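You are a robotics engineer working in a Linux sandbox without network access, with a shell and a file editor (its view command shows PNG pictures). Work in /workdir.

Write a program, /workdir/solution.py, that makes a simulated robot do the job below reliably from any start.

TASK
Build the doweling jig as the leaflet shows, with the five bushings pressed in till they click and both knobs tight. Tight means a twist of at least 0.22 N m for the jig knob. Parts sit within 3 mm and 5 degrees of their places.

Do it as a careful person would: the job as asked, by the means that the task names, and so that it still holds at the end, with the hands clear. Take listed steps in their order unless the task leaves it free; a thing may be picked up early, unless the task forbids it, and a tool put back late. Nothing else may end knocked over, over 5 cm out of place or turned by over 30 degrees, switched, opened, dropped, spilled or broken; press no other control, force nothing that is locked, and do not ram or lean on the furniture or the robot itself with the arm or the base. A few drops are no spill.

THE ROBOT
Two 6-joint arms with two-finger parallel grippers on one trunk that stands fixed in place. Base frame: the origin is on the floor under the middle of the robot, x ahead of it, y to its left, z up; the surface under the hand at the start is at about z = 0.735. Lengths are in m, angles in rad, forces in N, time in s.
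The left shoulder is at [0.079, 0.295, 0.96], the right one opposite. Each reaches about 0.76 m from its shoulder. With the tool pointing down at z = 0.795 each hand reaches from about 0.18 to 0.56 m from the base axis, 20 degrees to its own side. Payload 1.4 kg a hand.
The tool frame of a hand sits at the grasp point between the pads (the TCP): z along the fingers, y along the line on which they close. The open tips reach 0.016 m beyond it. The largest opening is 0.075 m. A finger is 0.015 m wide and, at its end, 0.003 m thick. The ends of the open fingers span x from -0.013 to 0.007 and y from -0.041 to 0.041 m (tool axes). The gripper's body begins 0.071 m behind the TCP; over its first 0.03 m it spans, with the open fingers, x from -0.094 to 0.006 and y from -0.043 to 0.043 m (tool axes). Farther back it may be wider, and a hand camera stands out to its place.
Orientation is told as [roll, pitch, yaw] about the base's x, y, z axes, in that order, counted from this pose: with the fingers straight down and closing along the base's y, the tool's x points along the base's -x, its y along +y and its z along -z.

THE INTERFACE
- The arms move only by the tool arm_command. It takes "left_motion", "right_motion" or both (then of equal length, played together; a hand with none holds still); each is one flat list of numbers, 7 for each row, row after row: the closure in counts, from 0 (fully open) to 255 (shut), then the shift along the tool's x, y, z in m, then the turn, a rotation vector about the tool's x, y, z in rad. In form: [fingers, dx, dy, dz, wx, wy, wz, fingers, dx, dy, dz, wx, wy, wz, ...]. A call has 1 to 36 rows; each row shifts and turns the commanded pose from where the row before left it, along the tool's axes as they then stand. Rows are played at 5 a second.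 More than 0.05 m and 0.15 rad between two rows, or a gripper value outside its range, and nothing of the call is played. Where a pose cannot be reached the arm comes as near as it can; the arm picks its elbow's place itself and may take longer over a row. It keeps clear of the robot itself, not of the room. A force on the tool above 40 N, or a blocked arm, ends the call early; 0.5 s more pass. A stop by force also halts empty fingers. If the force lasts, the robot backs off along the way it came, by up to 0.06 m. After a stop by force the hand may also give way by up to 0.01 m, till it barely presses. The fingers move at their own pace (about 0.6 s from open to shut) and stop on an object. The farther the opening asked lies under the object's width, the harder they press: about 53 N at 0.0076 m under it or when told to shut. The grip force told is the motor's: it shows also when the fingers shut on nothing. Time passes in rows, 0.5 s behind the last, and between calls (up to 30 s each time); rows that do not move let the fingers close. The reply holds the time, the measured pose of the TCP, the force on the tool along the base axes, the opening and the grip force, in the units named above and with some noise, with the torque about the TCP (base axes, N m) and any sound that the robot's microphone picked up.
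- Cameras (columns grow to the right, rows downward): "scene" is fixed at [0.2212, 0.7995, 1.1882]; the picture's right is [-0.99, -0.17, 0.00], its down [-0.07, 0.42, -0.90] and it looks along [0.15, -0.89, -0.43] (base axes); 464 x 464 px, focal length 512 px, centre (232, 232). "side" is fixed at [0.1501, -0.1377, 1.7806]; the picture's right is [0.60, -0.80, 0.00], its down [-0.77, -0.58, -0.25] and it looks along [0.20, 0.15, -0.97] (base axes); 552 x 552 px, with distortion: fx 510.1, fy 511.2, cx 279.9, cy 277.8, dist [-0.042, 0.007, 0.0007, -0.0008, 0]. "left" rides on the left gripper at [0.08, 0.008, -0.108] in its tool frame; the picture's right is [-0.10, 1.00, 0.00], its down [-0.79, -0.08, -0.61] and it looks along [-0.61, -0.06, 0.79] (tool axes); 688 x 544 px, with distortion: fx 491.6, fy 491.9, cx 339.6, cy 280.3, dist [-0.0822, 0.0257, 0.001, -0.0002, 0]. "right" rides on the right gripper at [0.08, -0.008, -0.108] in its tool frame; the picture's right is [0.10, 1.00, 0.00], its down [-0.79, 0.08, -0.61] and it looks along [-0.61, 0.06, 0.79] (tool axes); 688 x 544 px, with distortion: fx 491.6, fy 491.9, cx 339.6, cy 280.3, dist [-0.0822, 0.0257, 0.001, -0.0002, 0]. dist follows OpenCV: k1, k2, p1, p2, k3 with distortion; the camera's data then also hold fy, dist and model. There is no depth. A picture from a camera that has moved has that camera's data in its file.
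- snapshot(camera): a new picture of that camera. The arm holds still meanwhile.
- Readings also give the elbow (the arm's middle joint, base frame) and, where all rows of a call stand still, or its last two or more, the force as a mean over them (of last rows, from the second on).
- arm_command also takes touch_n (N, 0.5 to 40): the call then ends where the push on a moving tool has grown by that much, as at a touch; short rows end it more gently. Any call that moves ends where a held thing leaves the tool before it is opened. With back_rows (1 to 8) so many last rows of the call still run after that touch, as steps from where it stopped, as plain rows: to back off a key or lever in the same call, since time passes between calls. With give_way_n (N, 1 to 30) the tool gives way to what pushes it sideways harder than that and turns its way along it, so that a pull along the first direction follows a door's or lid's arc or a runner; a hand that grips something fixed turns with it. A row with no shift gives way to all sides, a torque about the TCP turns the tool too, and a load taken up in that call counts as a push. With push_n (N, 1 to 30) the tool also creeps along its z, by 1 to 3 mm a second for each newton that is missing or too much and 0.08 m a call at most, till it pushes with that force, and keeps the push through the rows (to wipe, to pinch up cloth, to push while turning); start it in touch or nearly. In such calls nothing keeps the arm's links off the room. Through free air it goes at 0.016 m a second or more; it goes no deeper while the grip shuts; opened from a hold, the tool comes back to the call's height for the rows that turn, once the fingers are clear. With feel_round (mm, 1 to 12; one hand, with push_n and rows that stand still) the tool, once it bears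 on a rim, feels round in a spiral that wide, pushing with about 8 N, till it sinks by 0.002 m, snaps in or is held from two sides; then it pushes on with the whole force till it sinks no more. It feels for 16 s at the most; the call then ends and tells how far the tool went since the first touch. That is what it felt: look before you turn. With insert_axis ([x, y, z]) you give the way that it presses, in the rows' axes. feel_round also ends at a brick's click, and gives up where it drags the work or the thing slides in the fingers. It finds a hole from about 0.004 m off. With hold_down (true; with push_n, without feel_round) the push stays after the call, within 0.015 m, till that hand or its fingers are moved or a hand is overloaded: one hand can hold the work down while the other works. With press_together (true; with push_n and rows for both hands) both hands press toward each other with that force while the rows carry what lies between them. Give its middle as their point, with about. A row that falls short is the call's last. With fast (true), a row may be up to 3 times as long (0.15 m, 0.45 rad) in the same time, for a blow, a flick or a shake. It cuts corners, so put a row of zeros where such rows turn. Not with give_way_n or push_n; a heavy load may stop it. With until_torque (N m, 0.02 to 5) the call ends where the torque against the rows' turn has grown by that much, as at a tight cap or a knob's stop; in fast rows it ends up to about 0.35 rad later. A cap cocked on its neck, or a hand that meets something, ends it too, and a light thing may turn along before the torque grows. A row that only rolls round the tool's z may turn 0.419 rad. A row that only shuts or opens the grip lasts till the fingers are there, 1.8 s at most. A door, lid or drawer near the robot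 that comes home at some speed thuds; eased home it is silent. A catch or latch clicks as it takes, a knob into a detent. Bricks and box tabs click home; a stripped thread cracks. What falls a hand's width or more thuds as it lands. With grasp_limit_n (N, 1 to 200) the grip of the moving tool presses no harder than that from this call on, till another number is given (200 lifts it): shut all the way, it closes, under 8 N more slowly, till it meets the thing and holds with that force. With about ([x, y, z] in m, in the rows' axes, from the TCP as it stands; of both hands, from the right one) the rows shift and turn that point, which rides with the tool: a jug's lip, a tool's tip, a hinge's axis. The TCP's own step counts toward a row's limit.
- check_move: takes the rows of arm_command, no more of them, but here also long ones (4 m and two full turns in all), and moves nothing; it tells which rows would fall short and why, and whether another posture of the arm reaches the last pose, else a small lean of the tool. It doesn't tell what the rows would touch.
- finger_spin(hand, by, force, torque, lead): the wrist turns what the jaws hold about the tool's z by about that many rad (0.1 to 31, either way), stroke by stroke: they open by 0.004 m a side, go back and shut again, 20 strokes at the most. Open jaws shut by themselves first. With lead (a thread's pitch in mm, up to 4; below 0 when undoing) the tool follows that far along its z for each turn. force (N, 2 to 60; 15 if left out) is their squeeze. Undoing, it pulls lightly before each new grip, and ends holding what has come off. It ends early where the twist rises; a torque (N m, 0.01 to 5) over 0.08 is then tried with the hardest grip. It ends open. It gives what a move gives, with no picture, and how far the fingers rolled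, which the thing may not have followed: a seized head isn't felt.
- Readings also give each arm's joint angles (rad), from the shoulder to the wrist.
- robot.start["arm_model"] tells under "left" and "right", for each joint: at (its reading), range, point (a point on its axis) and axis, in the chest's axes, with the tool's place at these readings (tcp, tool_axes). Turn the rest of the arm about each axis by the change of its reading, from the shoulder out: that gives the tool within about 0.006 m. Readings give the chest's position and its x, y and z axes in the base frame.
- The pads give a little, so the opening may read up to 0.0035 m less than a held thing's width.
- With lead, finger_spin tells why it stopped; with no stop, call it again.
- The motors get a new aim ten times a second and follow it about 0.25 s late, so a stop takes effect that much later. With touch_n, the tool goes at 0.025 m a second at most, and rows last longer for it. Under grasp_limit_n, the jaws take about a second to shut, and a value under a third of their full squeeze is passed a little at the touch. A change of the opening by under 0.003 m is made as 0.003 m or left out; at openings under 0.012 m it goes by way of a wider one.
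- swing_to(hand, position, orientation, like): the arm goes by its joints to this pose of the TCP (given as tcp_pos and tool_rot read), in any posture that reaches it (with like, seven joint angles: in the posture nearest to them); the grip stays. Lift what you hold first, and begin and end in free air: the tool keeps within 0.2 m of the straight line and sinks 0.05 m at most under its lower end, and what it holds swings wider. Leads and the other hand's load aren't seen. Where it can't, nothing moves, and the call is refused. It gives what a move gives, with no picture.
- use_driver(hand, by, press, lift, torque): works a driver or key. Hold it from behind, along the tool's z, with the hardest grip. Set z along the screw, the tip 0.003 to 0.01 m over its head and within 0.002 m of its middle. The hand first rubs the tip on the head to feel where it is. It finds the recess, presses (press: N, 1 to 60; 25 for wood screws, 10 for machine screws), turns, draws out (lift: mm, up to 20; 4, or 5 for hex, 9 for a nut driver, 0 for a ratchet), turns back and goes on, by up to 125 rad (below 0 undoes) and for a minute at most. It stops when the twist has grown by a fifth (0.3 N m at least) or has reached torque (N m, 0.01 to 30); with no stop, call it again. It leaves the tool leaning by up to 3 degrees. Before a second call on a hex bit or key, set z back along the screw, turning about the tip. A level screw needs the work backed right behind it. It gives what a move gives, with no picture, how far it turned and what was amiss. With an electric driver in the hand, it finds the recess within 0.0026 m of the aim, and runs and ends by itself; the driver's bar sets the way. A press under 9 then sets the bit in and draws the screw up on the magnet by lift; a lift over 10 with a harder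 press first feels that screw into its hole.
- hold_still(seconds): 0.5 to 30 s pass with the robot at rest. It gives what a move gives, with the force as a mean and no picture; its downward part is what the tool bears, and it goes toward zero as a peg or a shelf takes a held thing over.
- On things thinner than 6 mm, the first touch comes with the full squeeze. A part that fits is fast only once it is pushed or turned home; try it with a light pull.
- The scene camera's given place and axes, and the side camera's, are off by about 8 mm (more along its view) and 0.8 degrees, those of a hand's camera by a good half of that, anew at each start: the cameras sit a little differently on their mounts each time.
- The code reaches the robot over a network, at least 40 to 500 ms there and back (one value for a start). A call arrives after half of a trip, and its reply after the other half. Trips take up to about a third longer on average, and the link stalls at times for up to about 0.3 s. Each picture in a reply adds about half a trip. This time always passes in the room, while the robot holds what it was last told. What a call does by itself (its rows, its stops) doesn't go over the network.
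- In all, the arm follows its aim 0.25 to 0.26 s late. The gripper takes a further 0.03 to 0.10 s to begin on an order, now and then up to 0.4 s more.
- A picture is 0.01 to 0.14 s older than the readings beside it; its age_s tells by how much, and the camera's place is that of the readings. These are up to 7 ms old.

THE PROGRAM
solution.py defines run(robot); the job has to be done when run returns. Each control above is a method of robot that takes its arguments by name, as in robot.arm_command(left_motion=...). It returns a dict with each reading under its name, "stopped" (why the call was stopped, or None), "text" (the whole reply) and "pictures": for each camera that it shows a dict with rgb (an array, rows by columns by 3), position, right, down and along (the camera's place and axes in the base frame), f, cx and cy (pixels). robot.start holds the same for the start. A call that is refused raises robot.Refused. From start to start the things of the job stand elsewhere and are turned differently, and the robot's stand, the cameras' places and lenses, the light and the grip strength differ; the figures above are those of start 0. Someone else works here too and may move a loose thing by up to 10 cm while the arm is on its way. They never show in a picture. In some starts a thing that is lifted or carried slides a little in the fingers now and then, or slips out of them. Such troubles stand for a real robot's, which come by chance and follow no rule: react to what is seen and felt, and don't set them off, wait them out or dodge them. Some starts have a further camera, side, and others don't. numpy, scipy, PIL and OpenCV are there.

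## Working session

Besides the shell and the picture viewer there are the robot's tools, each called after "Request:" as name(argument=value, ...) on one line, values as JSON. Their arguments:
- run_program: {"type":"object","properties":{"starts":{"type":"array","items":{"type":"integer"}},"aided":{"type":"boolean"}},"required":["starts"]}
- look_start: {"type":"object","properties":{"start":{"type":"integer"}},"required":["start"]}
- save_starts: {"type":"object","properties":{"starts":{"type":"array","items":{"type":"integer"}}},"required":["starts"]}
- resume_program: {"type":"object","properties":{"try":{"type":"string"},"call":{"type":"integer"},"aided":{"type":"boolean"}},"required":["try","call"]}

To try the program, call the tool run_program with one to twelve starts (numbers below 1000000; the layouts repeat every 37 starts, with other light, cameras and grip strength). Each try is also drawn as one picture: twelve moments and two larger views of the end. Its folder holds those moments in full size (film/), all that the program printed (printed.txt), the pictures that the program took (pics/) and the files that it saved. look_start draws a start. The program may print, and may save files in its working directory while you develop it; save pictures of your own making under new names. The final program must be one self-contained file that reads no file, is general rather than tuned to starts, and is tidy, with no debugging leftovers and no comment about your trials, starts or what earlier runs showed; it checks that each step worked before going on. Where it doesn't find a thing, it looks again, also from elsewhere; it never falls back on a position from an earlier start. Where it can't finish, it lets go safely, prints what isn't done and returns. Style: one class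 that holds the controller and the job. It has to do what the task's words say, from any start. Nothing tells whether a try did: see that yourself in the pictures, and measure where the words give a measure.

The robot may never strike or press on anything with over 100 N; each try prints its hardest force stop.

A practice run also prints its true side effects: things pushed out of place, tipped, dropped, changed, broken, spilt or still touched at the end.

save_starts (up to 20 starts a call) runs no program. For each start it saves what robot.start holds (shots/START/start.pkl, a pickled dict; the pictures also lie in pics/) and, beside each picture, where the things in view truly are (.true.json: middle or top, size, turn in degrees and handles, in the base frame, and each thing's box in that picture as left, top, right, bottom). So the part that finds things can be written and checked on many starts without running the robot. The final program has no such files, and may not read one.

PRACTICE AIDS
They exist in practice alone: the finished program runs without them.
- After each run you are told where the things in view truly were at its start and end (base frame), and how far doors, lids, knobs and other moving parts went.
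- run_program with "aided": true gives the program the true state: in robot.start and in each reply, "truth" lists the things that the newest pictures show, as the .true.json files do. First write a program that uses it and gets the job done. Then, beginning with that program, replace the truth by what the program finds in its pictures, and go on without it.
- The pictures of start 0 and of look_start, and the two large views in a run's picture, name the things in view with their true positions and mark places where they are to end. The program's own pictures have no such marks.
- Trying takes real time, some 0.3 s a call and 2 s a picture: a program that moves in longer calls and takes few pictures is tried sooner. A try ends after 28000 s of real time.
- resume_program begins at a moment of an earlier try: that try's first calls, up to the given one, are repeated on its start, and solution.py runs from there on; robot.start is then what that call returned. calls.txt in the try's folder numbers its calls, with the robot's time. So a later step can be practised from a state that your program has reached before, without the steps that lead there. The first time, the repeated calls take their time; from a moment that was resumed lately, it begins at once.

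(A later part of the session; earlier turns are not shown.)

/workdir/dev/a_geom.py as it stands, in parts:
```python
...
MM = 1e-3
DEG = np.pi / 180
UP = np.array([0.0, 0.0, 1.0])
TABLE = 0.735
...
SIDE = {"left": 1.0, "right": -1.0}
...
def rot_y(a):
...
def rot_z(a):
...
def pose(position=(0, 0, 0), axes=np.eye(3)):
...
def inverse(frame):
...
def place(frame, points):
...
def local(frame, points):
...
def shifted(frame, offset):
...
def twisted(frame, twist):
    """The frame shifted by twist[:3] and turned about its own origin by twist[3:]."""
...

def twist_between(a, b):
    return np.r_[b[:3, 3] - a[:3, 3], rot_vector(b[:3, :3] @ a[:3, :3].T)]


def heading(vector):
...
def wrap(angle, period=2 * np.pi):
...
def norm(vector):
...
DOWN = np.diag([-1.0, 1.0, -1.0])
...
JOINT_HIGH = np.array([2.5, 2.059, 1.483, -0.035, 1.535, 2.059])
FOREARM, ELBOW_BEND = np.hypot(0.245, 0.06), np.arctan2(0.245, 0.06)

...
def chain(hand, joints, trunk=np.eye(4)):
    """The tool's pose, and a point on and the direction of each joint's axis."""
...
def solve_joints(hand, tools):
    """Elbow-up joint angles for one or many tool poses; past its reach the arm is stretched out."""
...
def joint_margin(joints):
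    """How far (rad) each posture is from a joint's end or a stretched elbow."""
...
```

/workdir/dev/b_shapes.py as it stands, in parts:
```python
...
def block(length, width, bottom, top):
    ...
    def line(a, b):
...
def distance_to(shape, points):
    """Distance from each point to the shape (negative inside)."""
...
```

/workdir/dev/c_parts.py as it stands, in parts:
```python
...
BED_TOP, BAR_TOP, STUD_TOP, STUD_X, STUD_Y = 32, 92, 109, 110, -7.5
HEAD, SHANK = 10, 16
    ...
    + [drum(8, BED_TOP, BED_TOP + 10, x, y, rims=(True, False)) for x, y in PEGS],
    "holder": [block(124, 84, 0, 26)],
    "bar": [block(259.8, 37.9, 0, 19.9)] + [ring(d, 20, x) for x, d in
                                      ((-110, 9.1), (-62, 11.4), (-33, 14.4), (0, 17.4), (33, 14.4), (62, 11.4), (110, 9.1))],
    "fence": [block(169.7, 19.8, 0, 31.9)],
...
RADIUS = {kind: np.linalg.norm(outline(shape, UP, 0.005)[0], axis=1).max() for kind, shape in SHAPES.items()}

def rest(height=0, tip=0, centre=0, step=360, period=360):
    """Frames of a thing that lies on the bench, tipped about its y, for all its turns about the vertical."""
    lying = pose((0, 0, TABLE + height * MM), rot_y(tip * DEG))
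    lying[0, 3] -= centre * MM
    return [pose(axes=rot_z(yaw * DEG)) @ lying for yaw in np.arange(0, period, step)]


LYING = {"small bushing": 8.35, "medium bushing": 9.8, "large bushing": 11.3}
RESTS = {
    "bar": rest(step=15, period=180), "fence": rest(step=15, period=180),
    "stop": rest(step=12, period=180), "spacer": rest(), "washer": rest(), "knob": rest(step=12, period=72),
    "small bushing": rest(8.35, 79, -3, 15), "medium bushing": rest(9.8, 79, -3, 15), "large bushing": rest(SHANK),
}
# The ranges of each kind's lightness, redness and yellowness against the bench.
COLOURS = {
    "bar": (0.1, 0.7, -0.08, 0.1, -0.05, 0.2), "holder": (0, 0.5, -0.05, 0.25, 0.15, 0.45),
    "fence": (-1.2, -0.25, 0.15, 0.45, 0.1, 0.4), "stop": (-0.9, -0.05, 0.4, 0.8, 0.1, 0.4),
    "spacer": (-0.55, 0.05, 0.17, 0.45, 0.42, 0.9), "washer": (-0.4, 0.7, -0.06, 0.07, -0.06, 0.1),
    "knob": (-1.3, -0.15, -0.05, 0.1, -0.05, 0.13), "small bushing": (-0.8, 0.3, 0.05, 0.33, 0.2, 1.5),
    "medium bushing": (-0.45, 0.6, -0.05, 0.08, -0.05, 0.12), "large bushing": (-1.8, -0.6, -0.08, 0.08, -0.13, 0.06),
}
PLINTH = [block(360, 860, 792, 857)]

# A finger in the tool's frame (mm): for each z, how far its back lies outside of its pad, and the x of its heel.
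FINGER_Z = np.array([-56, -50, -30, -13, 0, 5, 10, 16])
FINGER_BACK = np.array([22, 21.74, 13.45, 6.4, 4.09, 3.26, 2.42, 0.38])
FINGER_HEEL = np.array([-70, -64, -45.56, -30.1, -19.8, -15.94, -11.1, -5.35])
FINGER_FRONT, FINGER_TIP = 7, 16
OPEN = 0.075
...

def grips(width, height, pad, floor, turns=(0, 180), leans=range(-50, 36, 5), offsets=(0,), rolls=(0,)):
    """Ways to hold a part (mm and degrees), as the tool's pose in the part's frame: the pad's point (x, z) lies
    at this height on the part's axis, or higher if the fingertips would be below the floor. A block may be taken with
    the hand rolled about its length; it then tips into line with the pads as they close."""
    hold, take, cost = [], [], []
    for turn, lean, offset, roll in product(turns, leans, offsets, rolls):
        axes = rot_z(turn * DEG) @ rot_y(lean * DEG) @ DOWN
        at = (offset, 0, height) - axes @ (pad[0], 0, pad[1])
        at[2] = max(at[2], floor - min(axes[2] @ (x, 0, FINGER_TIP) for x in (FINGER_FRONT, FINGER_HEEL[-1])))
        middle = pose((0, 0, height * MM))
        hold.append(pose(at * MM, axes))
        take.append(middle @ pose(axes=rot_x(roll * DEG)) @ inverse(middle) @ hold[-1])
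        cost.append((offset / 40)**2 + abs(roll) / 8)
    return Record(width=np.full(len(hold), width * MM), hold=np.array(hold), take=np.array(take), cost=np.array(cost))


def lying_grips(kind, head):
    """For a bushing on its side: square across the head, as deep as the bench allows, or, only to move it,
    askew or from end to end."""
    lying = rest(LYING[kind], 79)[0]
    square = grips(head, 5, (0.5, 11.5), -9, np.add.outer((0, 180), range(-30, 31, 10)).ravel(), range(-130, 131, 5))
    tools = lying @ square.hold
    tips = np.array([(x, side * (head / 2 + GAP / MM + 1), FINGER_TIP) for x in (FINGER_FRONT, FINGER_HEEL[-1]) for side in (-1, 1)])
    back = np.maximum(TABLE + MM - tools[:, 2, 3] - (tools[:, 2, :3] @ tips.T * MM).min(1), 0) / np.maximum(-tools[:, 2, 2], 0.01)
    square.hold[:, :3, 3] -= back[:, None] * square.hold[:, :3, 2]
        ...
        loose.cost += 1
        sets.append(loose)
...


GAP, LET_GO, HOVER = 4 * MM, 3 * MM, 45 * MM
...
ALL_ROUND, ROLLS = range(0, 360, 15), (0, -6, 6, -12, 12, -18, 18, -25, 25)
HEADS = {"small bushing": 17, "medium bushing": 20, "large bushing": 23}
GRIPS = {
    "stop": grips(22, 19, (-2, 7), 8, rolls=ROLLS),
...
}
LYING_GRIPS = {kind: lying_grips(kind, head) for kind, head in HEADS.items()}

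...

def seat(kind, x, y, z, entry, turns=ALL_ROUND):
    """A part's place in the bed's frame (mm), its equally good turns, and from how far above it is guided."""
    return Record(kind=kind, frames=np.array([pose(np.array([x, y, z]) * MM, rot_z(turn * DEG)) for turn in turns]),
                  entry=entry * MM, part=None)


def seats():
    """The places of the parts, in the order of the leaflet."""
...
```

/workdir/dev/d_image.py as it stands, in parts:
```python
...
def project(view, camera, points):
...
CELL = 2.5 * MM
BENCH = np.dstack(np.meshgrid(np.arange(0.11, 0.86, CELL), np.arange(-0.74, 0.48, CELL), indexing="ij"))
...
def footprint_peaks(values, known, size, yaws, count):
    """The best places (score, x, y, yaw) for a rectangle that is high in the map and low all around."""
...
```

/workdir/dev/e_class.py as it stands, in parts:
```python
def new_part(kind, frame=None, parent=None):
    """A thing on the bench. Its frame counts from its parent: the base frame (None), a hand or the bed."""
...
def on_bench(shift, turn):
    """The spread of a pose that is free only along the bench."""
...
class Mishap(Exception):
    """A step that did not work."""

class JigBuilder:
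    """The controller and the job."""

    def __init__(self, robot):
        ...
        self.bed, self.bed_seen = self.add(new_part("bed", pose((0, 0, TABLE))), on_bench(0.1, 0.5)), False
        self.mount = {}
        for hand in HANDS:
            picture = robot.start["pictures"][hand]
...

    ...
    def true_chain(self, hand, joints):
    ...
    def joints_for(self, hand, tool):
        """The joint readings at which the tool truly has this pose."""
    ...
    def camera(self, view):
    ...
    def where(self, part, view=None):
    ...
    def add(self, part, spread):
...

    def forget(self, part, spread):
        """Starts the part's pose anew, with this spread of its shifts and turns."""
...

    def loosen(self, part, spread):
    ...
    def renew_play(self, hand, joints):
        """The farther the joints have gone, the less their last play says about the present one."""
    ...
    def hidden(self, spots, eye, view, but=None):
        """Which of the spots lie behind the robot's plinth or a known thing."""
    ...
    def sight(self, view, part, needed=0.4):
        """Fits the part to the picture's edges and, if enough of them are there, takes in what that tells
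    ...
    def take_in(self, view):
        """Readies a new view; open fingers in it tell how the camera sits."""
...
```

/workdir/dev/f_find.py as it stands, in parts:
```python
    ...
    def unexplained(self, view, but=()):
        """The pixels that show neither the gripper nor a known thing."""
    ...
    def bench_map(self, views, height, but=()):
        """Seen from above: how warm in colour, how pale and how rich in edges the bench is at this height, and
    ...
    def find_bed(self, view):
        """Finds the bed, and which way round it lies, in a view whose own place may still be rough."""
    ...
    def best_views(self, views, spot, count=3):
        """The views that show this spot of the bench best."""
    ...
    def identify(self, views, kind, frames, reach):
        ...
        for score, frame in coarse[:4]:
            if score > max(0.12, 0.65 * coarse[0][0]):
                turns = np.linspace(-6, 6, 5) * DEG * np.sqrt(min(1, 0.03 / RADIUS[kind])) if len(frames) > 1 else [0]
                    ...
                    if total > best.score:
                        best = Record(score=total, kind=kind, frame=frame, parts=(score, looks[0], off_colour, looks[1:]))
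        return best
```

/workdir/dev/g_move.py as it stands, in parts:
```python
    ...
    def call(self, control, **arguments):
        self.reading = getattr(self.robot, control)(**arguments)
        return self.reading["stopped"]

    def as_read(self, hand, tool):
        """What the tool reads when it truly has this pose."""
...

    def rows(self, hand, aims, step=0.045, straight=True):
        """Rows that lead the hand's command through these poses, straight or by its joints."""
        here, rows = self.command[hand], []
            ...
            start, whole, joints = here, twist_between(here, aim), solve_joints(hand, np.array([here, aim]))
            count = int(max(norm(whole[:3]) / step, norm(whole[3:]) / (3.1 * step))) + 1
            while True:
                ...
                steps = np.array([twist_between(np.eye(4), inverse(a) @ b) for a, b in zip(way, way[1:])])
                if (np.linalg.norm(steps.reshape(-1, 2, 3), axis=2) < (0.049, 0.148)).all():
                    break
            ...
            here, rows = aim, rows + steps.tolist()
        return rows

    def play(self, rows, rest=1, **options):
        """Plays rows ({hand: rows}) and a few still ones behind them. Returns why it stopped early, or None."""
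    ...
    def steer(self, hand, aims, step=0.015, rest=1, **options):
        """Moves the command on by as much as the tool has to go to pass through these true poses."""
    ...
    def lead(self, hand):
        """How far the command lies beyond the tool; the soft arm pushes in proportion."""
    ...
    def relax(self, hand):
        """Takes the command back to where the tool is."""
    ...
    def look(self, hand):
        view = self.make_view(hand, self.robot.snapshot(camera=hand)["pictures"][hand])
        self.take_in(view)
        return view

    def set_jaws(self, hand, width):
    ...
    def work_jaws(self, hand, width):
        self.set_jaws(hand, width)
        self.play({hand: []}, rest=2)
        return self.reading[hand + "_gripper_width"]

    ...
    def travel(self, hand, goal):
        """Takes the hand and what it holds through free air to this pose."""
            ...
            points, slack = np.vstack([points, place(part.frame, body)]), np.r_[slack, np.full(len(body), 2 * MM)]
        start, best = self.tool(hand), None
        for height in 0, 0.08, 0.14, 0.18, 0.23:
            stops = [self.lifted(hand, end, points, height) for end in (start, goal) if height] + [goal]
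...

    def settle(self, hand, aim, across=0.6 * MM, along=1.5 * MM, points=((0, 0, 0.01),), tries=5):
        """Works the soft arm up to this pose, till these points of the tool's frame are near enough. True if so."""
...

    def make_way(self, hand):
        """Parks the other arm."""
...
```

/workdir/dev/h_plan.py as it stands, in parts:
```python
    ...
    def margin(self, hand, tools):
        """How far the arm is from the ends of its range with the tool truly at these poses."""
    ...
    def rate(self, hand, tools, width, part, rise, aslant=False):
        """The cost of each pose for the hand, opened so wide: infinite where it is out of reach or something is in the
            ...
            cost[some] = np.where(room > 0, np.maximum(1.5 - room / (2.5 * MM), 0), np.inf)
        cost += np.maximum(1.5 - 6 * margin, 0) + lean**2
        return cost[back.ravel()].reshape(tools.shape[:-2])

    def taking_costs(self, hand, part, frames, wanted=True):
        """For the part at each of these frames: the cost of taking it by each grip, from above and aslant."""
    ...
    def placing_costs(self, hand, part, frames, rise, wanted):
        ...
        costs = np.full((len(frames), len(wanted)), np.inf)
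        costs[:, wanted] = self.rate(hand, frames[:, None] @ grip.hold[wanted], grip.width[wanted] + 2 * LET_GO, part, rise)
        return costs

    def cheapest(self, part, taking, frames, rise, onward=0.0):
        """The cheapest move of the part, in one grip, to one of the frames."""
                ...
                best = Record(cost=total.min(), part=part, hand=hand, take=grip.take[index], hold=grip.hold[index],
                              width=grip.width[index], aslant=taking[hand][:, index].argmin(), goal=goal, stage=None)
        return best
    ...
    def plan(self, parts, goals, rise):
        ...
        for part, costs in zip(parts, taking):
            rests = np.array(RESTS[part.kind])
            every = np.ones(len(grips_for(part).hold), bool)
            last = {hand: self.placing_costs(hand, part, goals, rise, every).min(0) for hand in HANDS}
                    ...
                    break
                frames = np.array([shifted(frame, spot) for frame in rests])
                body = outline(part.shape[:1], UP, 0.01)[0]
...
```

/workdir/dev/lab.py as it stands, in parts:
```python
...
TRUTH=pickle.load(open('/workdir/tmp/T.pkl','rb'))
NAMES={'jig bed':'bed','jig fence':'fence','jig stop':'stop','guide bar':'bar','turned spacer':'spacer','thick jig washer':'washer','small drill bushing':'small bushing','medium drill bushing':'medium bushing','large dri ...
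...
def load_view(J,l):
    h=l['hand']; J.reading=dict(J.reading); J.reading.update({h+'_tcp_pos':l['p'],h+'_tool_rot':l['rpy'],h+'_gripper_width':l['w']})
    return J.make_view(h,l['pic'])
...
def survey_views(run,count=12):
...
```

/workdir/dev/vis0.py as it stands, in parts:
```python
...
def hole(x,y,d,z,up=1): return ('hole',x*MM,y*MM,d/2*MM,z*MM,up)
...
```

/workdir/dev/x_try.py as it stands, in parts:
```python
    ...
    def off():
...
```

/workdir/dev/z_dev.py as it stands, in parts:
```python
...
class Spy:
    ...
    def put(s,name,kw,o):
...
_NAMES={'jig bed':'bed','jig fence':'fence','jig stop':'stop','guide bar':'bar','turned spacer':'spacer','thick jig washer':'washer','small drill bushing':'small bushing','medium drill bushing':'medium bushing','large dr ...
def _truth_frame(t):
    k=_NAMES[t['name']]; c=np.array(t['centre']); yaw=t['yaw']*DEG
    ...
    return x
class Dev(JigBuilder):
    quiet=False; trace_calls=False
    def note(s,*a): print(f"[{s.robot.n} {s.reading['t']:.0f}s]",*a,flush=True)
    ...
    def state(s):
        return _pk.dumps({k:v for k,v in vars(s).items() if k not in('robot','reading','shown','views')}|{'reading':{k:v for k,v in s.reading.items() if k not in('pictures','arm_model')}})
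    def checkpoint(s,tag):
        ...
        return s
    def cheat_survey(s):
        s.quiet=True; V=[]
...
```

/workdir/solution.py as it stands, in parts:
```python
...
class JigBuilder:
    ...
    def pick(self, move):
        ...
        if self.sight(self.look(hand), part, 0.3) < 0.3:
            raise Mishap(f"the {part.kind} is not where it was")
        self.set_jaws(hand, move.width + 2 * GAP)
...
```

View /workdir/tmp/m.png

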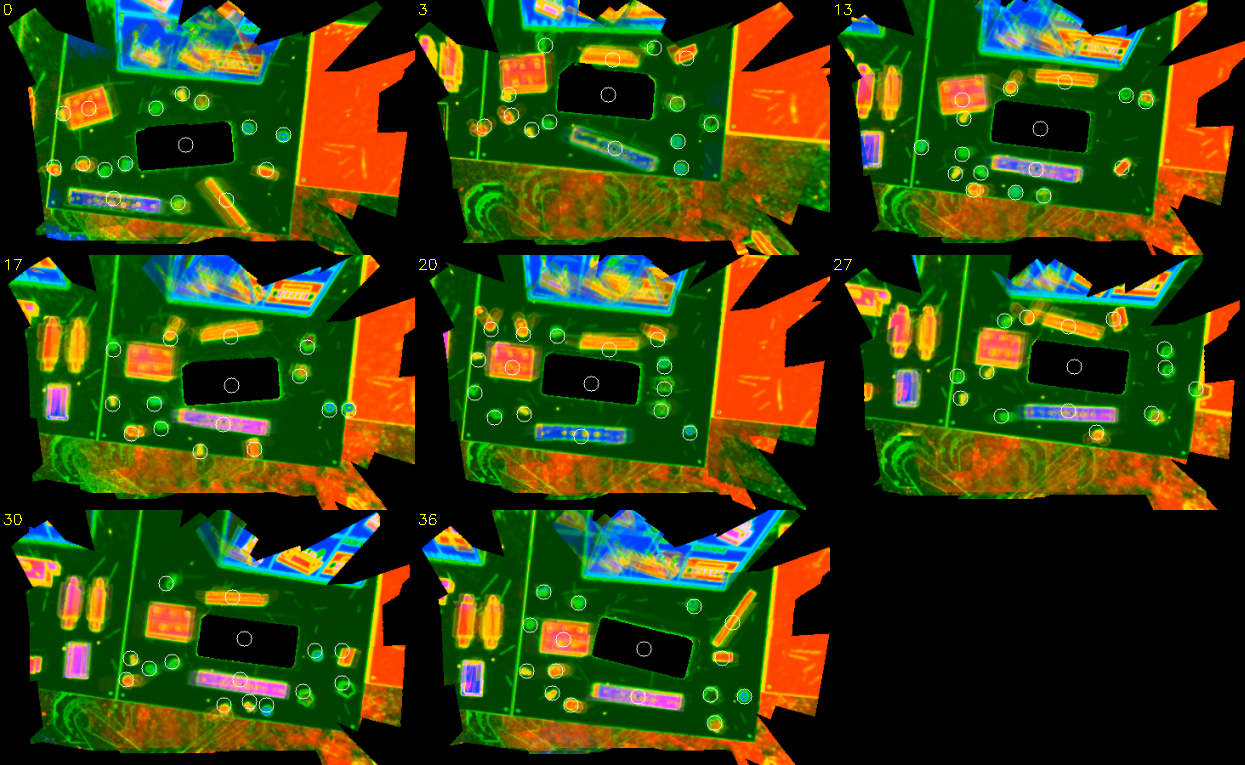

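```bash
cd /workdir && cp -r dev tmp/dev_ctx4 && python3 - <<'E'
import re
# ---------------- geometry helpers
s=open('dev/a_geom.py').read()
s=s.replace('''def twist_between(a, b):''','''def turned(frame, centre, angle):
    """The frame turned about the vertical through a point."""
    return pose(centre, rot_z(angle)) @ shifted(frame, -np.asarray(centre))


def twist_between(a, b):''')
s=s.replace("FOREARM, ELBOW_BEND","STIFFNESS = np.array([80, 80, 80, 10, 10, 10])\nFOREARM, ELBOW_BEND",1)
open('dev/a_geom.py','w').write(s)

s=open('dev/c_parts.py').read()
s=s.replace('''    "holder": [block(124, 84, 0, 26)],\n''','''    "holder": [block(124, 84, 0, 26)],\n    "leaflet": [block(100, 450, 0, 305)],\n''')
a=s.index("def rest("); b=s.index("# The ranges of each kind's")
s=s[:a]+'''def rest(height=0, tip=0, centre=0, step=360, period=360):
    """A way to lie on the bench, tipped about the own y: its frame, and the turns about the vertical that look different."""
    return Record(frame=pose((-centre * MM, 0, TABLE + height * MM), rot_y(tip * DEG)), turns=wrap(np.arange(0, period, step), period) * DEG)


def laid_out(way, spot):
    """The frames of a thing that rests this way over a spot (x, y, height above the bench)."""
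    return np.array([pose(spot, rot_z(turn)) @ way.frame for turn in way.turns])


HEADS = {"small bushing": 17, "medium bushing": 20, "large bushing": 23}
LYING = {kind: rest(0.491 * head, 79, -3, 15) for kind, head in HEADS.items()}
# The ways in which each kind can rest, the usual one first.
RESTS = {
    "holder": [rest(step=4, period=180)],
    "bar": [rest(step=15, period=180)],
    "fence": [rest(step=15, period=180)],
    "stop": [rest(step=12, period=180)],
    "spacer": [rest()],
    "washer": [rest()],
    "knob": [rest(step=12, period=72)],
    "small bushing": [LYING["small bushing"], rest(SHANK)],
    "medium bushing": [LYING["medium bushing"], rest(SHANK)],
    "large bushing": [rest(SHANK), LYING["large bushing"]],
}
FOOTPRINTS = {"bar": (0.262, 0.04), "holder": (0.126, 0.086), "fence": (0.172, 0.026)}
'''+s[b:]
s=s.replace('HEADS = {"small bushing": 17, "medium bushing": 20, "large bushing": 23}\nGRIPS','GRIPS')
s=s.replace("lying = rest(LYING[kind], 79)[0]","lying = shifted(LYING[kind].frame, (-LYING[kind].frame[0, 3], 0, 0))")
s=s.replace('''    return Record(kind=kind, frames=np.array([pose(np.array([x, y, z]) * MM, rot_z(turn * DEG)) for turn in turns]),
                  entry=entry * MM, part=None)''','''    return Record(kind=kind, frames=np.array([pose(np.array([x, y, z]) * MM, rot_z(turn * DEG)) for turn in turns]),
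                  entry=entry * MM, part=None, done=False)''')
s=s.replace("def seat(kind, x, y, z, entry, turns=ALL_ROUND)","def new_seat(kind, x, y, z, entry, turns=ALL_ROUND)").replace("[seat(","[new_seat(").replace(" seat(\""," new_seat(\"").replace("*(seat(","*(new_seat(")
s=s.replace('''def new_seat(''','''def facing(spot, yaws, leans):
    """Poses of the tool at a spot, for all these turns and leans (degrees)."""
    return np.array([pose(spot, rot_z(yaw * DEG) @ rot_y(lean * DEG) @ DOWN) for yaw, lean in product(yaws, leans)])


def new_seat(''',1)
s=s.rstrip('\n')+'''


# Where the hands go to look over the bench: x, y, z, lean and turn.
LOOKOUTS = {
    "left": ((0.35, 0.33, 1.01, -0.35, -1.3), (0.4, 0.31, 0.98, 0.15, -1.3), (0.36, 0.19, 1.03, -0.3, -1.3),
             (0.36, 0.09, 1.01, -0.15, -1.2), (0.46, 0.08, 0.97, -0.25, 0.1), (0.45, 0.16, 0.99, 0.3, 1.6)),
    "right": ((0.42, -0.39, 0.98, -0.25, 1.3), (0.44, -0.29, 0.98, -0.15, 1.4), (0.42, -0.16, 1.0, 0.25, -1.6),
              (0.46, -0.27, 0.97, -0.05, -1.6), (0.39, -0.41, 0.97, 0.05, -1.7), (0.39, -0.39, 0.99, 0.25, -1.9)),
}
MIDDLE = np.array([0.46, -0.14, TABLE])
SURE, LIKELY = 0.55, 0.42


'''
open('dev/c_parts.py','w').write(s)

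s=open('dev/d_image.py').read()
s=s.rstrip('\n')+'''


def blobs(bench, wanted):
    """The spots (x, y, 0) in the wanted part of the map where something small lies on plain bench, best first."""
    radius = np.hypot(*np.mgrid[-14:15, -14:15]) * CELL
    busy = np.maximum(bench.edgy, bench.warm)

    def mean(values, window):
        total, count = (cv2.filter2D(np.float32(layer * bench.known), -1, window / window.sum()) for layer in (values, 1))
        return total / (count + 0.1)

    inner = np.exp(-(radius / 0.014)**4)
    score = mean(0.3 * busy + 0.7 * bench.edgy, inner) * mean(busy < 0.2, (radius > 0.022) & (radius < 0.035)).clip(0)**0.5
    peaks = np.argwhere((score >= cv2.dilate(score, np.ones((9, 9)))) & (score > 0.2) & wanted)
    return [np.r_[BENCH[i, j], 0] for i, j in sorted(peaks, key=lambda peak: -score[tuple(peak)])]


def leaflet_in(bench, behind):
    """The frame of the leaflet, which leans back from a long pale edge beyond this x, or None."""
    cells, best = np.dstack(np.mgrid[-45:46, -100:101]) * CELL, (0.3, None)
    for yaw in np.arange(-24, 25, 1.5) * DEG:
        back, along = np.moveaxis(cells @ rot_z(yaw)[:2, :2], 2, 0)
        sheet = (back > 0) & (back < 0.015) & (abs(along) < 0.21)
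        around = (back > -0.02) & (back < 0.015) & (abs(along) < 0.24) & ~sheet
        score = cv2.filter2D(np.float32(bench.pale), -1, sheet / sheet.sum() - around / around.sum(), borderType=cv2.BORDER_CONSTANT)
        score *= BENCH[..., 0] > behind
        if score.max() > best[0]:
            foot = pose((*BENCH[np.unravel_index(score.argmax(), score.shape)], TABLE), rot_z(yaw) @ rot_y(25 * DEG))
            best = score.max(), foot @ pose((0.046, 0, 0))
    return best[1]


'''
open('dev/d_image.py','w').write(s)

s=open('dev/e_class.py').read()
s=s.replace("        self.mount = {}\n","        self.seats, self.shunned, self.heard, self.bench_area = seats(), [], \"\", None\n        self.mount = {}\n")
s=s.replace('''    def forget(self, part, spread):''','''    def loose(self, kind):
        """The known parts of this kind that have no seat yet."""
        return [part for part in self.parts if part.kind == kind and all(seat.part is not part for seat in self.seats)]

    def lacking(self, kind):
        """How many parts of this kind are still to be found."""
        return max(sum(seat.kind == kind for seat in self.seats), 1) - sum(part.kind == kind for part in self.parts)

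    def forget(self, part, spread):''')
open('dev/e_class.py','w').write(s)

s=open('dev/f_find.py').read()
s=s.replace("Record(score=total, kind=kind, frame=frame, parts=(score, looks[0], off_colour, looks[1:]))","Record(score=total, kind=kind, frame=frame)")
s=s.replace("if score > max(0.12, 0.65 * coarse[0][0]):","if score > max(0.1, 0.65 * coarse[0][0]):")
s=s.rstrip('\n')+'''

    def best_sightings(self, views, spot, kinds, ways=1):
        """For each kind and way to rest: how well it explains what these views show at a spot. Best first."""
        views = self.best_views(views, spot + (TABLE + 0.01) * UP)
        found = [self.identify(views, kind, laid_out(way, spot), 0.011 + 0.008 * (RADIUS[kind] > 0.035))
                 for kind in kinds for way in RESTS[kind][:ways]]
        return sorted(found, key=lambda sighting: -sighting.score)

    def taken(self, frame):
        """Whether a known thing is already there."""
        spot = place(frame, [(0, 0, 2 * MM)])
        return any(distance_to(part.shape, local(self.where(part), spot))[0] < 6 * MM for part in self.parts)

    def accept(self, views, sighting):
        """Takes the sighted thing into what is believed."""
        part = self.add(new_part(sighting.kind, sighting.frame), on_bench(2 * MM, 0.1 * MM / RADIUS[sighting.kind] * 12))
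        for view in self.best_views(views, sighting.frame[:3, 3] + 0.02 * UP, 3 + 5 * (part.kind in FOOTPRINTS)):
            self.renew_play(view.hand, view.joints)
            self.sight(view, part, 0.55)
        for view in views:
            view.unexplained = self.unexplained(view)

    def find_large(self, views):
        """Finds the long parts and the holder."""
        bench = self.bench_map(views, 0.012)
        for kind in filter(self.lacking, FOOTPRINTS):
            found = [self.identify(self.best_views(views, np.array([x, y, TABLE + 0.02])), kind,
                                   [pose((x, y, TABLE), rot_z(yaw + turn * DEG)) for turn in range(-6, 7, 2)], 0.011)
                     for _, x, y, yaw in footprint_peaks(bench.wood, bench.known, FOOTPRINTS[kind], np.arange(0, np.pi, 4 * DEG), 4)]
            best = max(found, key=lambda sighting: sighting.score, default=None)
            if best and best.score > LIKELY:
                self.accept(views, best)

    def find_small(self, views, ways=1, count=40, looks=8):
        """Finds the small parts that are lacking; goes for a close look at those that the views leave in doubt."""
        def kinds():
            return [kind for kind in RESTS if kind not in FOOTPRINTS and self.lacking(kind)]

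        bench = self.bench_map(views, 0.008)
        wanted = (abs(BENCH - self.bed.frame[:2, 3]) < (0.4, 0.56)).all(2) & (BENCH[..., 0] < 0.78)
        doubtful = []
        for rank, spot in enumerate(blobs(bench, wanted)[:count]):
            for best in self.best_sightings(views, spot, kinds(), ways)[:1]:
                if best.score > SURE and not self.taken(best.frame):
                    self.accept(views, best)
                elif best.score > 0:
                    doubtful.append((best.score - 0.012 * rank, best.frame))
        for _, frame in sorted(doubtful, key=lambda pair: -pair[0]):
            if looks and kinds() and not self.taken(frame):
                looks -= 1
                for view in self.look_at(frame[:3, 3], 0.1):
                    best = self.best_sightings([view], frame[:3, 3] * (1, 1, 0), kinds(), ways)[0]
                    if best.score > LIKELY and not self.taken(best.frame):
                        self.accept([view], best)

    def survey(self, offset):
        """Looks over the whole bench with both hands, from their lookouts shifted by this offset."""
        views = []
        for hand in HANDS:
            self.set_jaws(hand, OPEN)
        for lookouts in zip(*LOOKOUTS.values()):
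            self.play({hand: self.rows(hand, [pose(np.add(at[:3], offset), rot_z(at[4]) @ rot_y(at[3]) @ DOWN)], straight=False)
                       for hand, at in zip(HANDS, lookouts)}, rest=2)
            views += [self.look(hand) for hand in HANDS]
        tied = set()
        for view in sorted(views, key=lambda view: norm(project(view, self.camera(view), MIDDLE) - view.centre * (1, 0.6))):
            self.renew_play(view.hand, view.joints)
            if view.hand in tied:
                self.sight(view, self.bed, 0.55)
            elif self.find_bed(view):
                tied.add(view.hand)
        if self.bed_seen:
            leaflet = leaflet_in(self.bench_map(views, 0), self.bed.frame[0, 3] + 0.12)
            if leaflet is not None and self.lacking("leaflet"):
                self.add(new_part("leaflet", leaflet), np.zeros(6))
            self.find_large(views)
            self.find_small(views)

'''
open('dev/f_find.py','w').write(s)

s=open('dev/g_move.py').read()
s=s.replace('''        return self.reading["stopped"]

    def as_read''','''        self.heard += "".join(line for line in self.reading["text"].splitlines() if line.startswith("heard"))
        return self.reading["stopped"]

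    def as_read''')
s=s.replace('''    def rows(self''','''    def loaded(self, hand, tool, point, force):
        """The joints to command so that the soft arm, held at this pose, presses down on a point with this force."""
        joints = self.joints_for(hand, tool)
        _, points, directions = self.true_chain(hand, joints)
        return joints - force * np.cross(directions, point - points)[:, 2] / STIFFNESS

    def rows(self''',1)
s=s.replace("        self.take_in(view)\n        return view","        self.take_in(view)\n        view.unexplained = self.unexplained(view)\n        return view")
s=s.replace("self.play({hand: []}, rest=2)","self.play({hand: []}, rest=2)")
s=s.replace('''        start, best = self.tool(hand), None
''','''        self.park(HANDS[hand == "left"]) if clear else None
        start, best = self.tool(hand), None
''') if 0 else s
a=s.index("    def make_way(")
s=s[:a]+'''    def park(self, hand):
        """Takes the hand out of the way."""
        parked = pose((0.24, 0.42 * SIDE[hand], 0.99), rot_z(0.5 * SIDE[hand]) @ DOWN)
        if norm(self.tool(hand)[:3, 3] - parked[:3, 3]) > 0.04:
            self.travel(hand, parked)

    def go_to(self, hand, goal):
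        self.park(HANDS[hand == "left"])
        self.travel(hand, goal)

    def look_at(self, spot, distance):
        """Points a hand at the spot from about this far and takes a view, if any pose allows it."""
        tools = np.concatenate([facing(spot, ALL_ROUND, range(-45, 31, 15)) @ pose((0, 0, -away)) for away in (distance, distance + 0.04)])
        options = []
        for hand in HANDS:
            eyes = (tools @ self.mount[hand])[:, :3, 3]
            steep = (eyes - spot)[:, 2] / np.linalg.norm(eyes - spot, axis=1)
            way = abs(solve_joints(hand, tools) - self.joints(hand)).max(1)
            costs = self.rate(hand, tools, OPEN, None, 0.02) + 4 * (1 - steep) + 0.15 * way + 8 * np.linalg.norm(eyes - spot, axis=1)
            options += [(costs[index], hand, index, eyes[index]) for index in np.flatnonzero(np.isfinite(costs))]
        around = spot + 0.012 * np.array([[1, 0, 0.5], [-1, 0, 0.5], [0, 1, 0.5], [0, -1, 0.5]])
        options = [(cost + self.hidden(around, eye, None).sum(), hand, index) for cost, hand, index, eye in sorted(options)[:60]]
        if not options:
            return []
        _, hand, index = min(options)
        self.set_jaws(hand, OPEN)
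        self.go_to(hand, tools[index])
        self.play({hand: []}, rest=1)
        return [self.look(hand)]

'''
open('dev/g_move.py','w').write(s)

s=open('dev/h_plan.py').read()
s=s.replace("        cost += np.maximum(1.5 - 6 * margin, 0) + lean**2\n","""        cost += np.maximum(1.5 - 6 * margin, 0) + lean**2
        for tool in (tool for who, tool in self.shunned if who == hand):
            cost += 2 * np.exp(-(((way[:, 0] - tool) * (3, 3, 3, 25))**2).sum((1, 2)))
""")
s=s.replace("            rests = np.array(RESTS[part.kind])\n","")
s=s.replace("frames = np.array([shifted(frame, spot) for frame in rests])","frames = laid_out(RESTS[part.kind][0], spot)")
s=s.replace("""grip.width[wanted] + 2 * LET_GO, part, rise)
        return costs""","""grip.width[wanted] + 2 * LET_GO, part, rise)
        if part.kind == "knob" and frames[0, 2, 3] > TABLE + BAR_TOP * MM:
            costs += np.isinf(np.roll(costs, 3, 0)) + 0.5 * np.isinf(np.roll(costs, 6, 0))
        return costs""")
open('dev/h_plan.py','w').write(s.rstrip('\n')+'\n\n')
s=open('dev/f_find.py').read(); open('dev/f_find.py','w').write(s.rstrip('\n')+'\n')
s=open('dev/g_move.py').read(); open('dev/g_move.py','w').write(s.rstrip('\n')+'\n')
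s=open('dev/h_plan.py').read(); open('dev/h_plan.py','w').write(s.rstrip('\n')+'\n')
E
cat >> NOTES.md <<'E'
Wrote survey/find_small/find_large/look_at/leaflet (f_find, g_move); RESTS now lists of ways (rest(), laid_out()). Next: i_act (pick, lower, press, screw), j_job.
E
cat > dev/i_act.py <<'E'

    # ------------------------------------------------------------ handling parts

    def carry_over(self, part, parent, shift, turn):
        """From now on the part rides with this parent; its pose there is known to about this shift and turn."""
        frame = self.where(part)
        part.parent = parent
        part.frame = inverse(self.origin(part)) @ frame
        self.forget(part, np.r_[np.broadcast_to(shift, 3), np.broadcast_to(turn, 3)])

    def held_by(self, hand):
        return [part for part in self.parts if part.parent == hand]

    def refind(self, view, part):
        """Fits a part that should lie before the hand anew. Raises a Mishap unless it lies about as was believed."""
        self.parts.remove(part)
        view.unexplained = self.unexplained(view)
        way = max(RESTS[part.kind], key=lambda way: way.frame[2, :3] @ part.frame[2, :3])
        centre = place(part.frame, local(way.frame, TABLE * UP))
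        turns = np.arange(-3, 4) * 2 * DEG if part.kind in FOOTPRINTS else way.turns
        found = self.identify([view], part.kind, [turned(part.frame, centre, turn) for turn in turns], 0.011)
        if found.score < 0.25:
            raise Lost(part, f"the {part.kind} is not where it was")
        self.parts.append(part)
        change = twist_between(part.frame, found.frame)
        part.frame = found.frame
        self.forget(part, on_bench(1.5 * MM, min(3 * DEG, MM / RADIUS[part.kind]) * (len(turns) > 1)))
        self.sight(view, part, 0.3)
        if abs(change[5]) > 9 * DEG and part.kind != "knob":
            raise Mishap(f"the {part.kind} has turned")

    def pick(self, move):
        """Takes the part as planned and lifts it."""
        part, hand = move.part, move.hand

        def aim(back):
            tool = self.where(part) @ move.take
            return shifted(tool, back * (-tool[:3, 2] if move.aslant else UP))

        self.set_jaws(hand, move.width + 2 * GAP + 0.014)
        self.go_to(hand, aim(HOVER))
        self.settle(hand, aim(0.03), 4 * MM, 6 * MM, tries=1)
        self.refind(self.look(hand), part)
        self.shunned.append((hand, aim(0)))
        if self.margin(hand, aim(0)) < 0.01:
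            raise Mishap(f"the {part.kind} is out of reach in this grip")
        self.set_jaws(hand, move.width + 2 * GAP)
        self.settle(hand, aim(0.025), 2 * MM, 5 * MM)
        self.settle(hand, aim(0.008), 1 * MM, 3 * MM)
        if self.settle(hand, aim(0), 1 * MM, 1 * MM) > 3:
            raise Mishap(f"the hand did not get to the {part.kind}")
        squeeze = move.width - self.work_jaws(hand, 0)
        if not move.least < squeeze < 4.5 * MM:
            self.work_jaws(hand, move.width + 2 * GAP)
            raise Mishap(f"the fingers did not get the {part.kind} squarely")
        self.shunned.pop()
        self.carry_over(part, hand, np.array([1, 0.5, 1]) * MM, np.array([0.7, 1.5, 0.7]) * DEG + 0.3 * move.roll)
        nominal, tool = inverse(move.hold), self.tool(hand)
        part.frame = shifted(nominal, (part.frame[:3, 3] - nominal[:3, 3]) * (1, 0, 1))
        self.steer(hand, [shifted(tool, 0.008 * UP + back * (-tool[:3, 2] if move.aslant else UP)) for back in (0, HOVER)], 0.025, rest=0)

    def check_hold(self, move):
        """Looks at the held part, which may have slid in the fingers, and at the jig."""
        part, hand = move.part, move.hand
        if self.reading[hand + "_gripper_width"] < move.width - 6 * MM:
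            raise Lost(part, f"the {part.kind} slipped out")
        view = self.look(hand)
        self.see_jig(view)
        self.loosen(part, np.r_[np.array([1, 0.1, 1]) * MM, np.array([0.3, 1.5, 0.3]) * DEG])
        if self.sight(view, part, 0.55) < 0.55:
            self.loosen(part, np.r_[np.array([3, 0.5, 3]) * MM, np.array([3, 8, 3]) * DEG])
            self.sight(view, part, 0.4)

    def see_jig(self, view):
        """Corrects the place of the bed and of the bar on it, as this hand sees them."""
        self.loosen(self.bed, np.array([0.3 * MM, 0.3 * MM, 0, 0, 0, 0.1 * DEG]))
        if self.sight(view, self.bed, 0.55) < 0.55:
            doubt = self.doubt.copy()
            self.loosen(self.bed, np.array([8 * MM, 8 * MM, 0, 0, 0, 4 * DEG]))
            if self.sight(view, self.bed, 0.65) < 0.65:
                self.doubt = doubt
        for part in self.parts:
            if part.kind == "bar" and part.parent is self.bed:
                self.sight(view, part, 0.55)

    def feed(self, move, goal, entry, end):
        """Lets the held part down toward its goal in short, soft steps, keeping it centred, and rubs it about where
        it catches. Returns the height at which it is left."""
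        part, hand = move.part, move.hand
        tip = (0, 0, -SHANK * MM * (part.kind in HEADS and goal[2, 2] > 0.7))
        heights, rubs, sag = [], 0, self.lead(hand)[2]
        while True:
            heights.append(place(self.where(part), tip)[2] - place(goal, tip)[2])
            height, slack = heights[-1], 0.01 + self.lead(hand)[2] - sag
            stalled = len(heights) > 4 and heights[-5] - height < MM and slack < 3 * MM
            if height < end or stalled and (rubs == 2 or height < end + 2 * MM) or len(heights) > 40:
                return height
            if stalled:
                rubs, heights = rubs + 1, []
                angles, base = np.linspace(0, 6 * np.pi, 34), shifted(self.command[hand], 2 * MM * UP)
                radii = (3 + 3 * rubs) * MM * np.sin(np.linspace(0, np.pi, 34))**0.7
                self.play({hand: self.rows(hand, [shifted(base, r * rot_z(a)[:, 0]) for r, a in zip(np.nan_to_num(radii), angles)])})
                continue
            step = np.clip(slack, -2 * MM, 3 * MM if abs(height - entry) < 5 * MM else 8 * MM)
            if self.steer(hand, [shifted(goal, max(height - step, end - 4 * MM) * UP) @ inverse(part.frame)]):
                return height

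    def let_go(self, move):
        self.relax(move.hand)
        self.work_jaws(move.hand, move.width + 2 * LET_GO)

    def rise(self, hand, height=0.03):
        self.steer(hand, [shifted(self.tool(hand), height * UP)], rest=0)

    def put_down(self, move, goal):
        """Sets the held part down on the bench."""
        part, hand = move.part, move.hand
        self.travel(hand, shifted(goal, 0.03 * UP) @ inverse(part.frame))
        self.check_hold(move)
        self.settle(hand, shifted(goal, 0.008 * UP) @ inverse(part.frame), 2 * MM, 3 * MM)
        self.feed(move, goal, 0.003, MM)
        self.let_go(move)
        part.parent, part.frame = None, goal
        self.forget(part, on_bench(3 * MM, 5 * DEG))
        self.rise(hand, HOVER)

    def seat_frame(self, seat, index):
        """Where the part belongs, in the bed's frame; a bushing's hole goes with the bar."""
        frame = seat.frames[index].copy()
        if seat.kind in HEADS:
            bar = next(part for part in self.parts if part.kind == "bar")
            frame[:2, 3] = place(bar.frame, (frame[0, 3] * np.sign(bar.frame[0, 0]), 0, 0))[:2]
        return frame

    def insert(self, move, seat):
        """Brings the held part over its seat and feeds it onto its pegs or stud, or into its hole."""
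        part, hand = move.part, move.hand
        end = 6 * MM if seat.kind in HEADS or seat.kind == "knob" else 1.5 * MM
        ends = [(0, 0, -SHANK * MM)] if seat.kind in HEADS else [(0, 0, 0)]
        if seat.kind in ("bar", "fence", "stop"):
            ends = [(0.7 * RADIUS[seat.kind] * side, 0, 0) for side in (-1, 1)]

        def goal():
            return self.bed.frame @ self.seat_frame(seat, move.goal)

        def aim(above):
            return shifted(goal(), (seat.entry + above) * UP) @ inverse(part.frame)

        self.travel(hand, aim(0.022))
        for _ in range(4):
            self.settle(hand, aim(0.01), 3 * MM, 4 * MM)
            self.check_hold(move)
            if self.margin(hand, np.array([aim(0), aim(end - seat.entry)])).min() < 0.01:
                break
            self.settle(hand, aim(0.003), 1 * MM, 2 * MM, place(part.frame, ends), 3)
            self.check_hold(move)
            self.settle(hand, aim(0.002), 0.7 * MM, 1.5 * MM, place(part.frame, ends))
            if self.feed(move, goal(), seat.entry, end + 2 * MM * (seat.kind == "knob")) < end + 2.5 * MM:
                return
            self.relax(hand)
            self.steer(hand, [aim(0.01)], 0.008)
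        self.shunned.append((hand, aim(end - seat.entry)))
        raise Mishap(f"the {part.kind} would not go to its place")

    def leave_seated(self, move, seat):
        """Lets the part go, and sees that it stays at its seat."""
        part, hand = move.part, move.hand
        self.let_go(move)
        self.carry_over(part, self.bed, (0.4 * MM, 0.4 * MM, 2 * MM), (0.05 * DEG, 0.05 * DEG, 0.2 * DEG))
        part.frame, seat.part = shifted(self.seat_frame(seat, move.goal), 2 * MM * UP * (seat.kind in HEADS)), part
        share = self.sight(self.look(hand), part, 0.4)
        self.rise(hand)
        self.confirm(seat, share)

    def confirm(self, seat, share=0.0):
        """Makes sure, by another look if need be, that the seat's part is there and is down."""
        part, height = seat.part, seat.frames[0, 2, 3]
        for _ in range(2):
            if share < 0.5:
                for view in self.look_at(place(self.where(part), (0, 0, 0.01)), 0.08):
                    self.see_jig(view)
                    share = self.sight(view, part, 0.4)
                    self.shunned.append((view.hand, self.tool(view.hand)))
        if share < 0.4 or part.frame[2, 3] > height + (4.5 + 1.5 * (seat.kind in HEADS)) * MM:
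            seat.part = None
            raise Lost(part, f"the {part.kind} did not stay at its place")
        part.frame[2, 3] = height
        self.forget(part, np.array([0.4 * MM, 0.4 * MM, 0.1 * MM, 0.05 * DEG, 0.02 * DEG, 0.2 * DEG]))

    # ------------------------------------------------------------ pressing and screwing

    def lean_on(self, hand, tools, point, force, rest=2, **options):
        """Goes through these poses while pressing down on the point."""
        aims = [chain(hand, self.loaded(hand, tool, point, force))[0] for tool in tools]
        return self.play({hand: self.rows(hand, aims, 0.03)}, rest, **options)

    def press(self, seat):
        """Presses the bushing in with the shut fingertips, harder and harder, till it clicks."""
        part = seat.part

        def top():
            return place(self.where(part), (0, 0, (HEAD + 2) * MM))

        tools = facing(top(), ALL_ROUND, (0, -8, 8, -14, 14, -20, 20, -28, 28))
        corners = np.array([(x, 0, FINGER_TIP) for x in (FINGER_FRONT, FINGER_HEEL[-1])]) * MM
        lowest = np.exp(-tools[:, 2, :3] @ corners.T / MM)
        tips = lowest @ corners / lowest.sum(1, keepdims=True)
        tools = tools @ np.array([pose(-tip) for tip in tips])
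        options = [(cost + 4 * (1 + tool[2, 2]) + 0.3 * abs(solve_joints(hand, tool) - self.joints(hand)).max(), hand, index)
                   for hand in HANDS for index, (tool, cost) in enumerate(zip(tools, self.rate(hand, tools, 0, part, 0.03)))]
        for cost, hand, index in sorted(options):
            if np.isfinite(cost) and joint_margin(self.loaded(hand, tools[index], top(), 38)) > 0.02:
                break
        else:
            raise Mishap(f"no hand can press the {part.kind}")
        offset, tip = shifted(tools[index], -top()), tips[index]
        self.set_jaws(hand, 0.035)
        self.go_to(hand, shifted(offset, top() + 0.02 * UP))
        self.see_jig(self.look(hand))
        self.set_jaws(hand, 0)
        self.play({hand: []}, rest=2)
        self.settle(hand, shifted(offset, top() + 0.004 * UP), 1.2 * MM, 2 * MM, [tip])
        self.steer(hand, [shifted(offset, top() - 0.002 * UP)])
        start, self.heard = self.tool(hand), ""
        for force in 8, 16, 22, 27, 31, 35, 38:
            stopped = self.lean_on(hand, [start], place(start, tip), force)
            if stopped or self.clicked() or norm((place(self.tool(hand), tip) - top())[:2]) > 7 * MM:
                break
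        self.play({hand: self.rows(hand, [self.as_read(hand, shifted(start, up * UP)) for up in (0, 0.025)], 0.03)}, rest=0)
        if not self.clicked():
            self.shunned.append((hand, start))
            self.confirm(seat)
            raise Mishap(f"the {part.kind} did not click")

    def clicked(self):
        return "snap" in self.heard or "click" in self.heard

    def free_arc(self, hand, part, tools):
        """For poses that follow each other around the knob: the costs along the arc from each, for half a turn."""
        costs = self.rate(hand, tools, 0.05, part, 0.01)
        return costs[..., (np.arange(tools.shape[-3])[:, None] + np.arange(31)) % tools.shape[-3]]

    def best_stroke(self, part):
        """The hand, its first pose in the knob's frame and the angle for the best way to turn the knob."""
        frame, best = pose(self.where(part)[:3, 3]), (0.0,)
        holds = np.array([pose(axes=rot_z(-step * ARC_STEP)) for step in range(60)]) @ KNOB_HOLDS[:, None]
        for hand in HANDS:
            costs = self.free_arc(hand, part, frame @ holds)
            worth = np.arange(31) / (1 + 0.5 * costs.cumsum(-1) / np.arange(1, 32) + 0.15 * np.maximum.accumulate(costs, -1))
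            lean, first, steps = np.unravel_index(worth.argmax(), worth.shape)
            if worth.max() > best[0]:
                best = worth.max(), hand, holds[lean, first], steps * ARC_STEP
        if not best[0]:
            raise Mishap("no hand can turn the knob")
        return best[1:]

    def stroke(self, hand, axis, angle, piece, force, limit):
        """Turns the gripped knob clockwise, piece by piece, pressing on it so that the bed stays put.
        Returns how far it went, and the twists that were felt; it stops at the limit."""
        start, twists, done = self.tool(hand), [], 0.0
        if force:
            self.lean_on(hand, [start], axis, force, rest=0)
        while done < angle - DEG and (not twists or twists[-1] < limit):
            angles = np.linspace(done, min(done + piece, angle), int(np.ceil(min(piece, angle - done) / (7.5 * DEG))) + 1)[1:]
            guard = {"until_torque": 0.2} if piece > 10 * DEG else {}
            stopped = self.lean_on(hand, [turned(start, axis, -a) for a in angles], axis, force, **guard)
            twists.append(limit if stopped else self.reading[hand + "_torque"][2])
            done = angles[-1]
        self.relax(hand)
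        return wrap(heading(start[:3, 1]) - heading(self.tool(hand)[:3, 1]) - np.pi / 2) + np.pi / 2, twists

    def start_knob(self, move, seat):
        """Gives the knob, still in the grip it came in, its first turn, so that the thread takes."""
        part, hand = move.part, move.hand
        axis = self.where(part)[:3, 3]
        costs = self.free_arc(hand, part, np.array([turned(self.tool(hand), axis, -step * ARC_STEP) for step in range(60)]))[0]
        self.stroke(hand, axis, np.isfinite(costs[1:].cumsum()).sum() * ARC_STEP, np.pi, 3, 0.3)
        self.let_go(move)
        self.carry_over(part, self.bed, (0.3 * MM, 0.3 * MM, MM), (0.05 * DEG, 0.05 * DEG, 5 * DEG))
        part.frame, seat.part = pose((*seat.frames[0, :2, 3], part.frame[2, 3]), rot_z(heading(part.frame[:3, 0]))), part
        self.work_jaws(hand, 0.05)
        share = self.sight(self.look(hand), part, 0.4)
        self.rise(hand, 0.025)
        if share < 0.4:
            seat.part = None
            raise Lost(part, "the knob did not stay on its stud")

    def see_knob(self, hand, part):
        view = self.look(hand)
        self.see_jig(view)
        self.loosen(part, (0, 0, MM, 0, 0, 20 * DEG))
        return self.sight(view, part, 0.5)

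    def screw_down(self, seat):
        """Runs the knob down its stud stroke by stroke, and tightens it."""
        part, seated = seat.part, seat.frames[0, 2, 3]
        hand, hold, angle = self.best_stroke(part)
        self.set_jaws(hand, 0.05)
        self.go_to(hand, shifted(hold, self.where(part)[:3, 3] + 0.025 * UP))
        self.see_knob(hand, part)
        drag, snug, total, tightenings = [0.03], False, 0.0, 0
        while total < 20 * np.pi and tightenings < 3:
            axis = self.where(part)[:3, 3]
            self.settle(hand, shifted(hold, axis), 2 * MM, 2 * MM, tries=3)
            if self.work_jaws(hand, 0) < 0.033:
                self.work_jaws(hand, 0.05)
                self.rise(hand)
                raise Mishap("the fingers missed the knob")
            near, idle = part.frame[2, 3] < seated + 2.3 * MM, np.median(drag)
            if snug:
                went, twists = self.stroke(hand, axis, min(angle, 45 * DEG), 3 * DEG, 22, idle + TIGHT)
            else:
                went, twists = self.stroke(hand, axis, angle, 45 * DEG if near else np.pi, 12 * near, idle + 0.2)
                drag += twists
            tight = snug and max(twists) > idle + (TIGHT if not tightenings else 0.7 * TIGHT)
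            tightenings += snug and max(twists) > idle + 0.2
            snug, before, total = max(twists) >= idle + 0.2, total, total + max(went, 10 * DEG)
            part.frame = twisted(part.frame, np.array([0, 0, -PITCH * went / (2 * np.pi), 0, 0, -went]))
            part.frame[2, 3] = max(part.frame[2, 3], seated)
            self.work_jaws(hand, 0.05)
            if snug or total // (3 * np.pi) > before // (3 * np.pi):
                self.see_knob(hand, part)
            if tight:
                self.rise(hand)
                if part.frame[2, 3] > seated + 2.5 * MM:
                    raise Mishap("the knob jammed before it was down")
                return
            back = [shifted(turned(hold, np.zeros(3), -a), self.where(part)[:3, 3]) for a in np.linspace(went, 0, 2 + int(went / 0.3))[1:]]
            self.play({hand: self.rows(hand, [self.as_read(hand, tool) for tool in back], 0.1)}, fast=True)
        self.rise(hand)
        raise Mishap("the knob did not get tight")
E
cat > dev/j_job.py <<'E'

    # ------------------------------------------------------------ the job

    def find_all(self):
        """Looks over the bench till the bed and all the parts are known."""
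        for offset in (0, 0, 0), (-0.04, 0.04, 0.02), (-0.02, -0.05, 0.03):
            self.survey(offset)
            if self.bed_seen and not any(self.lacking(seat.kind) for seat in self.seats):
                break
        if not self.bed_seen:
            raise Mishap("the bed was not found")
        spots = [part.frame[:2, 3] for part in self.parts if part.kind != "leaflet"]
        self.bench_area = cv2.convexHull(np.array(spots, np.float32))

    def search(self, kind, spot):
        """Looks for a part around the spot where it was last known, and then farther off."""
        for offset in (0, 0), (0.1, 0.1), (0.1, -0.1), (-0.1, -0.1), (-0.1, 0.1):
            if self.lacking(kind):
                views = self.look_at(np.r_[spot[:2] + offset, TABLE], 0.2)
                if views:
                    self.find_large(views) if kind in FOOTPRINTS else self.find_small(views, 9, 10, 2)
        if self.lacking(kind):
            self.survey((0, 0, 0))

    def fetch(self, seat):
        """Brings a part to its seat, by way of the bench where its first grip won't do."""
        for _ in range(4):
            if not self.loose(seat.kind):
                raise Mishap(f"no {seat.kind} was found")
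            lift = 6 * MM * (seat.kind in HEADS or seat.kind == "knob")
            goals = np.array([shifted(self.bed.frame @ frame, lift * UP) for frame in seat.frames])
            move = self.plan(self.loose(seat.kind), goals, seat.entry + 0.012 - lift)
            if not np.isfinite(move.cost):
                raise Mishap(f"no hand can bring the {seat.kind} to its place")
            origin = move.part.frame
            self.pick(move)
            if move.stage is None:
                break
            self.put_down(move, move.stage)
        else:
            raise Mishap(f"no good grip on the {seat.kind} was found")
        try:
            self.insert(move, seat)
        except Lost:
            raise
        except Mishap:
            self.put_down(move, origin)
            raise
        self.start_knob(move, seat) if seat.kind == "knob" else self.leave_seated(move, seat)

    def fit(self, seat):
        """Does one step of the leaflet; after a mishap it goes on from what then is the case."""
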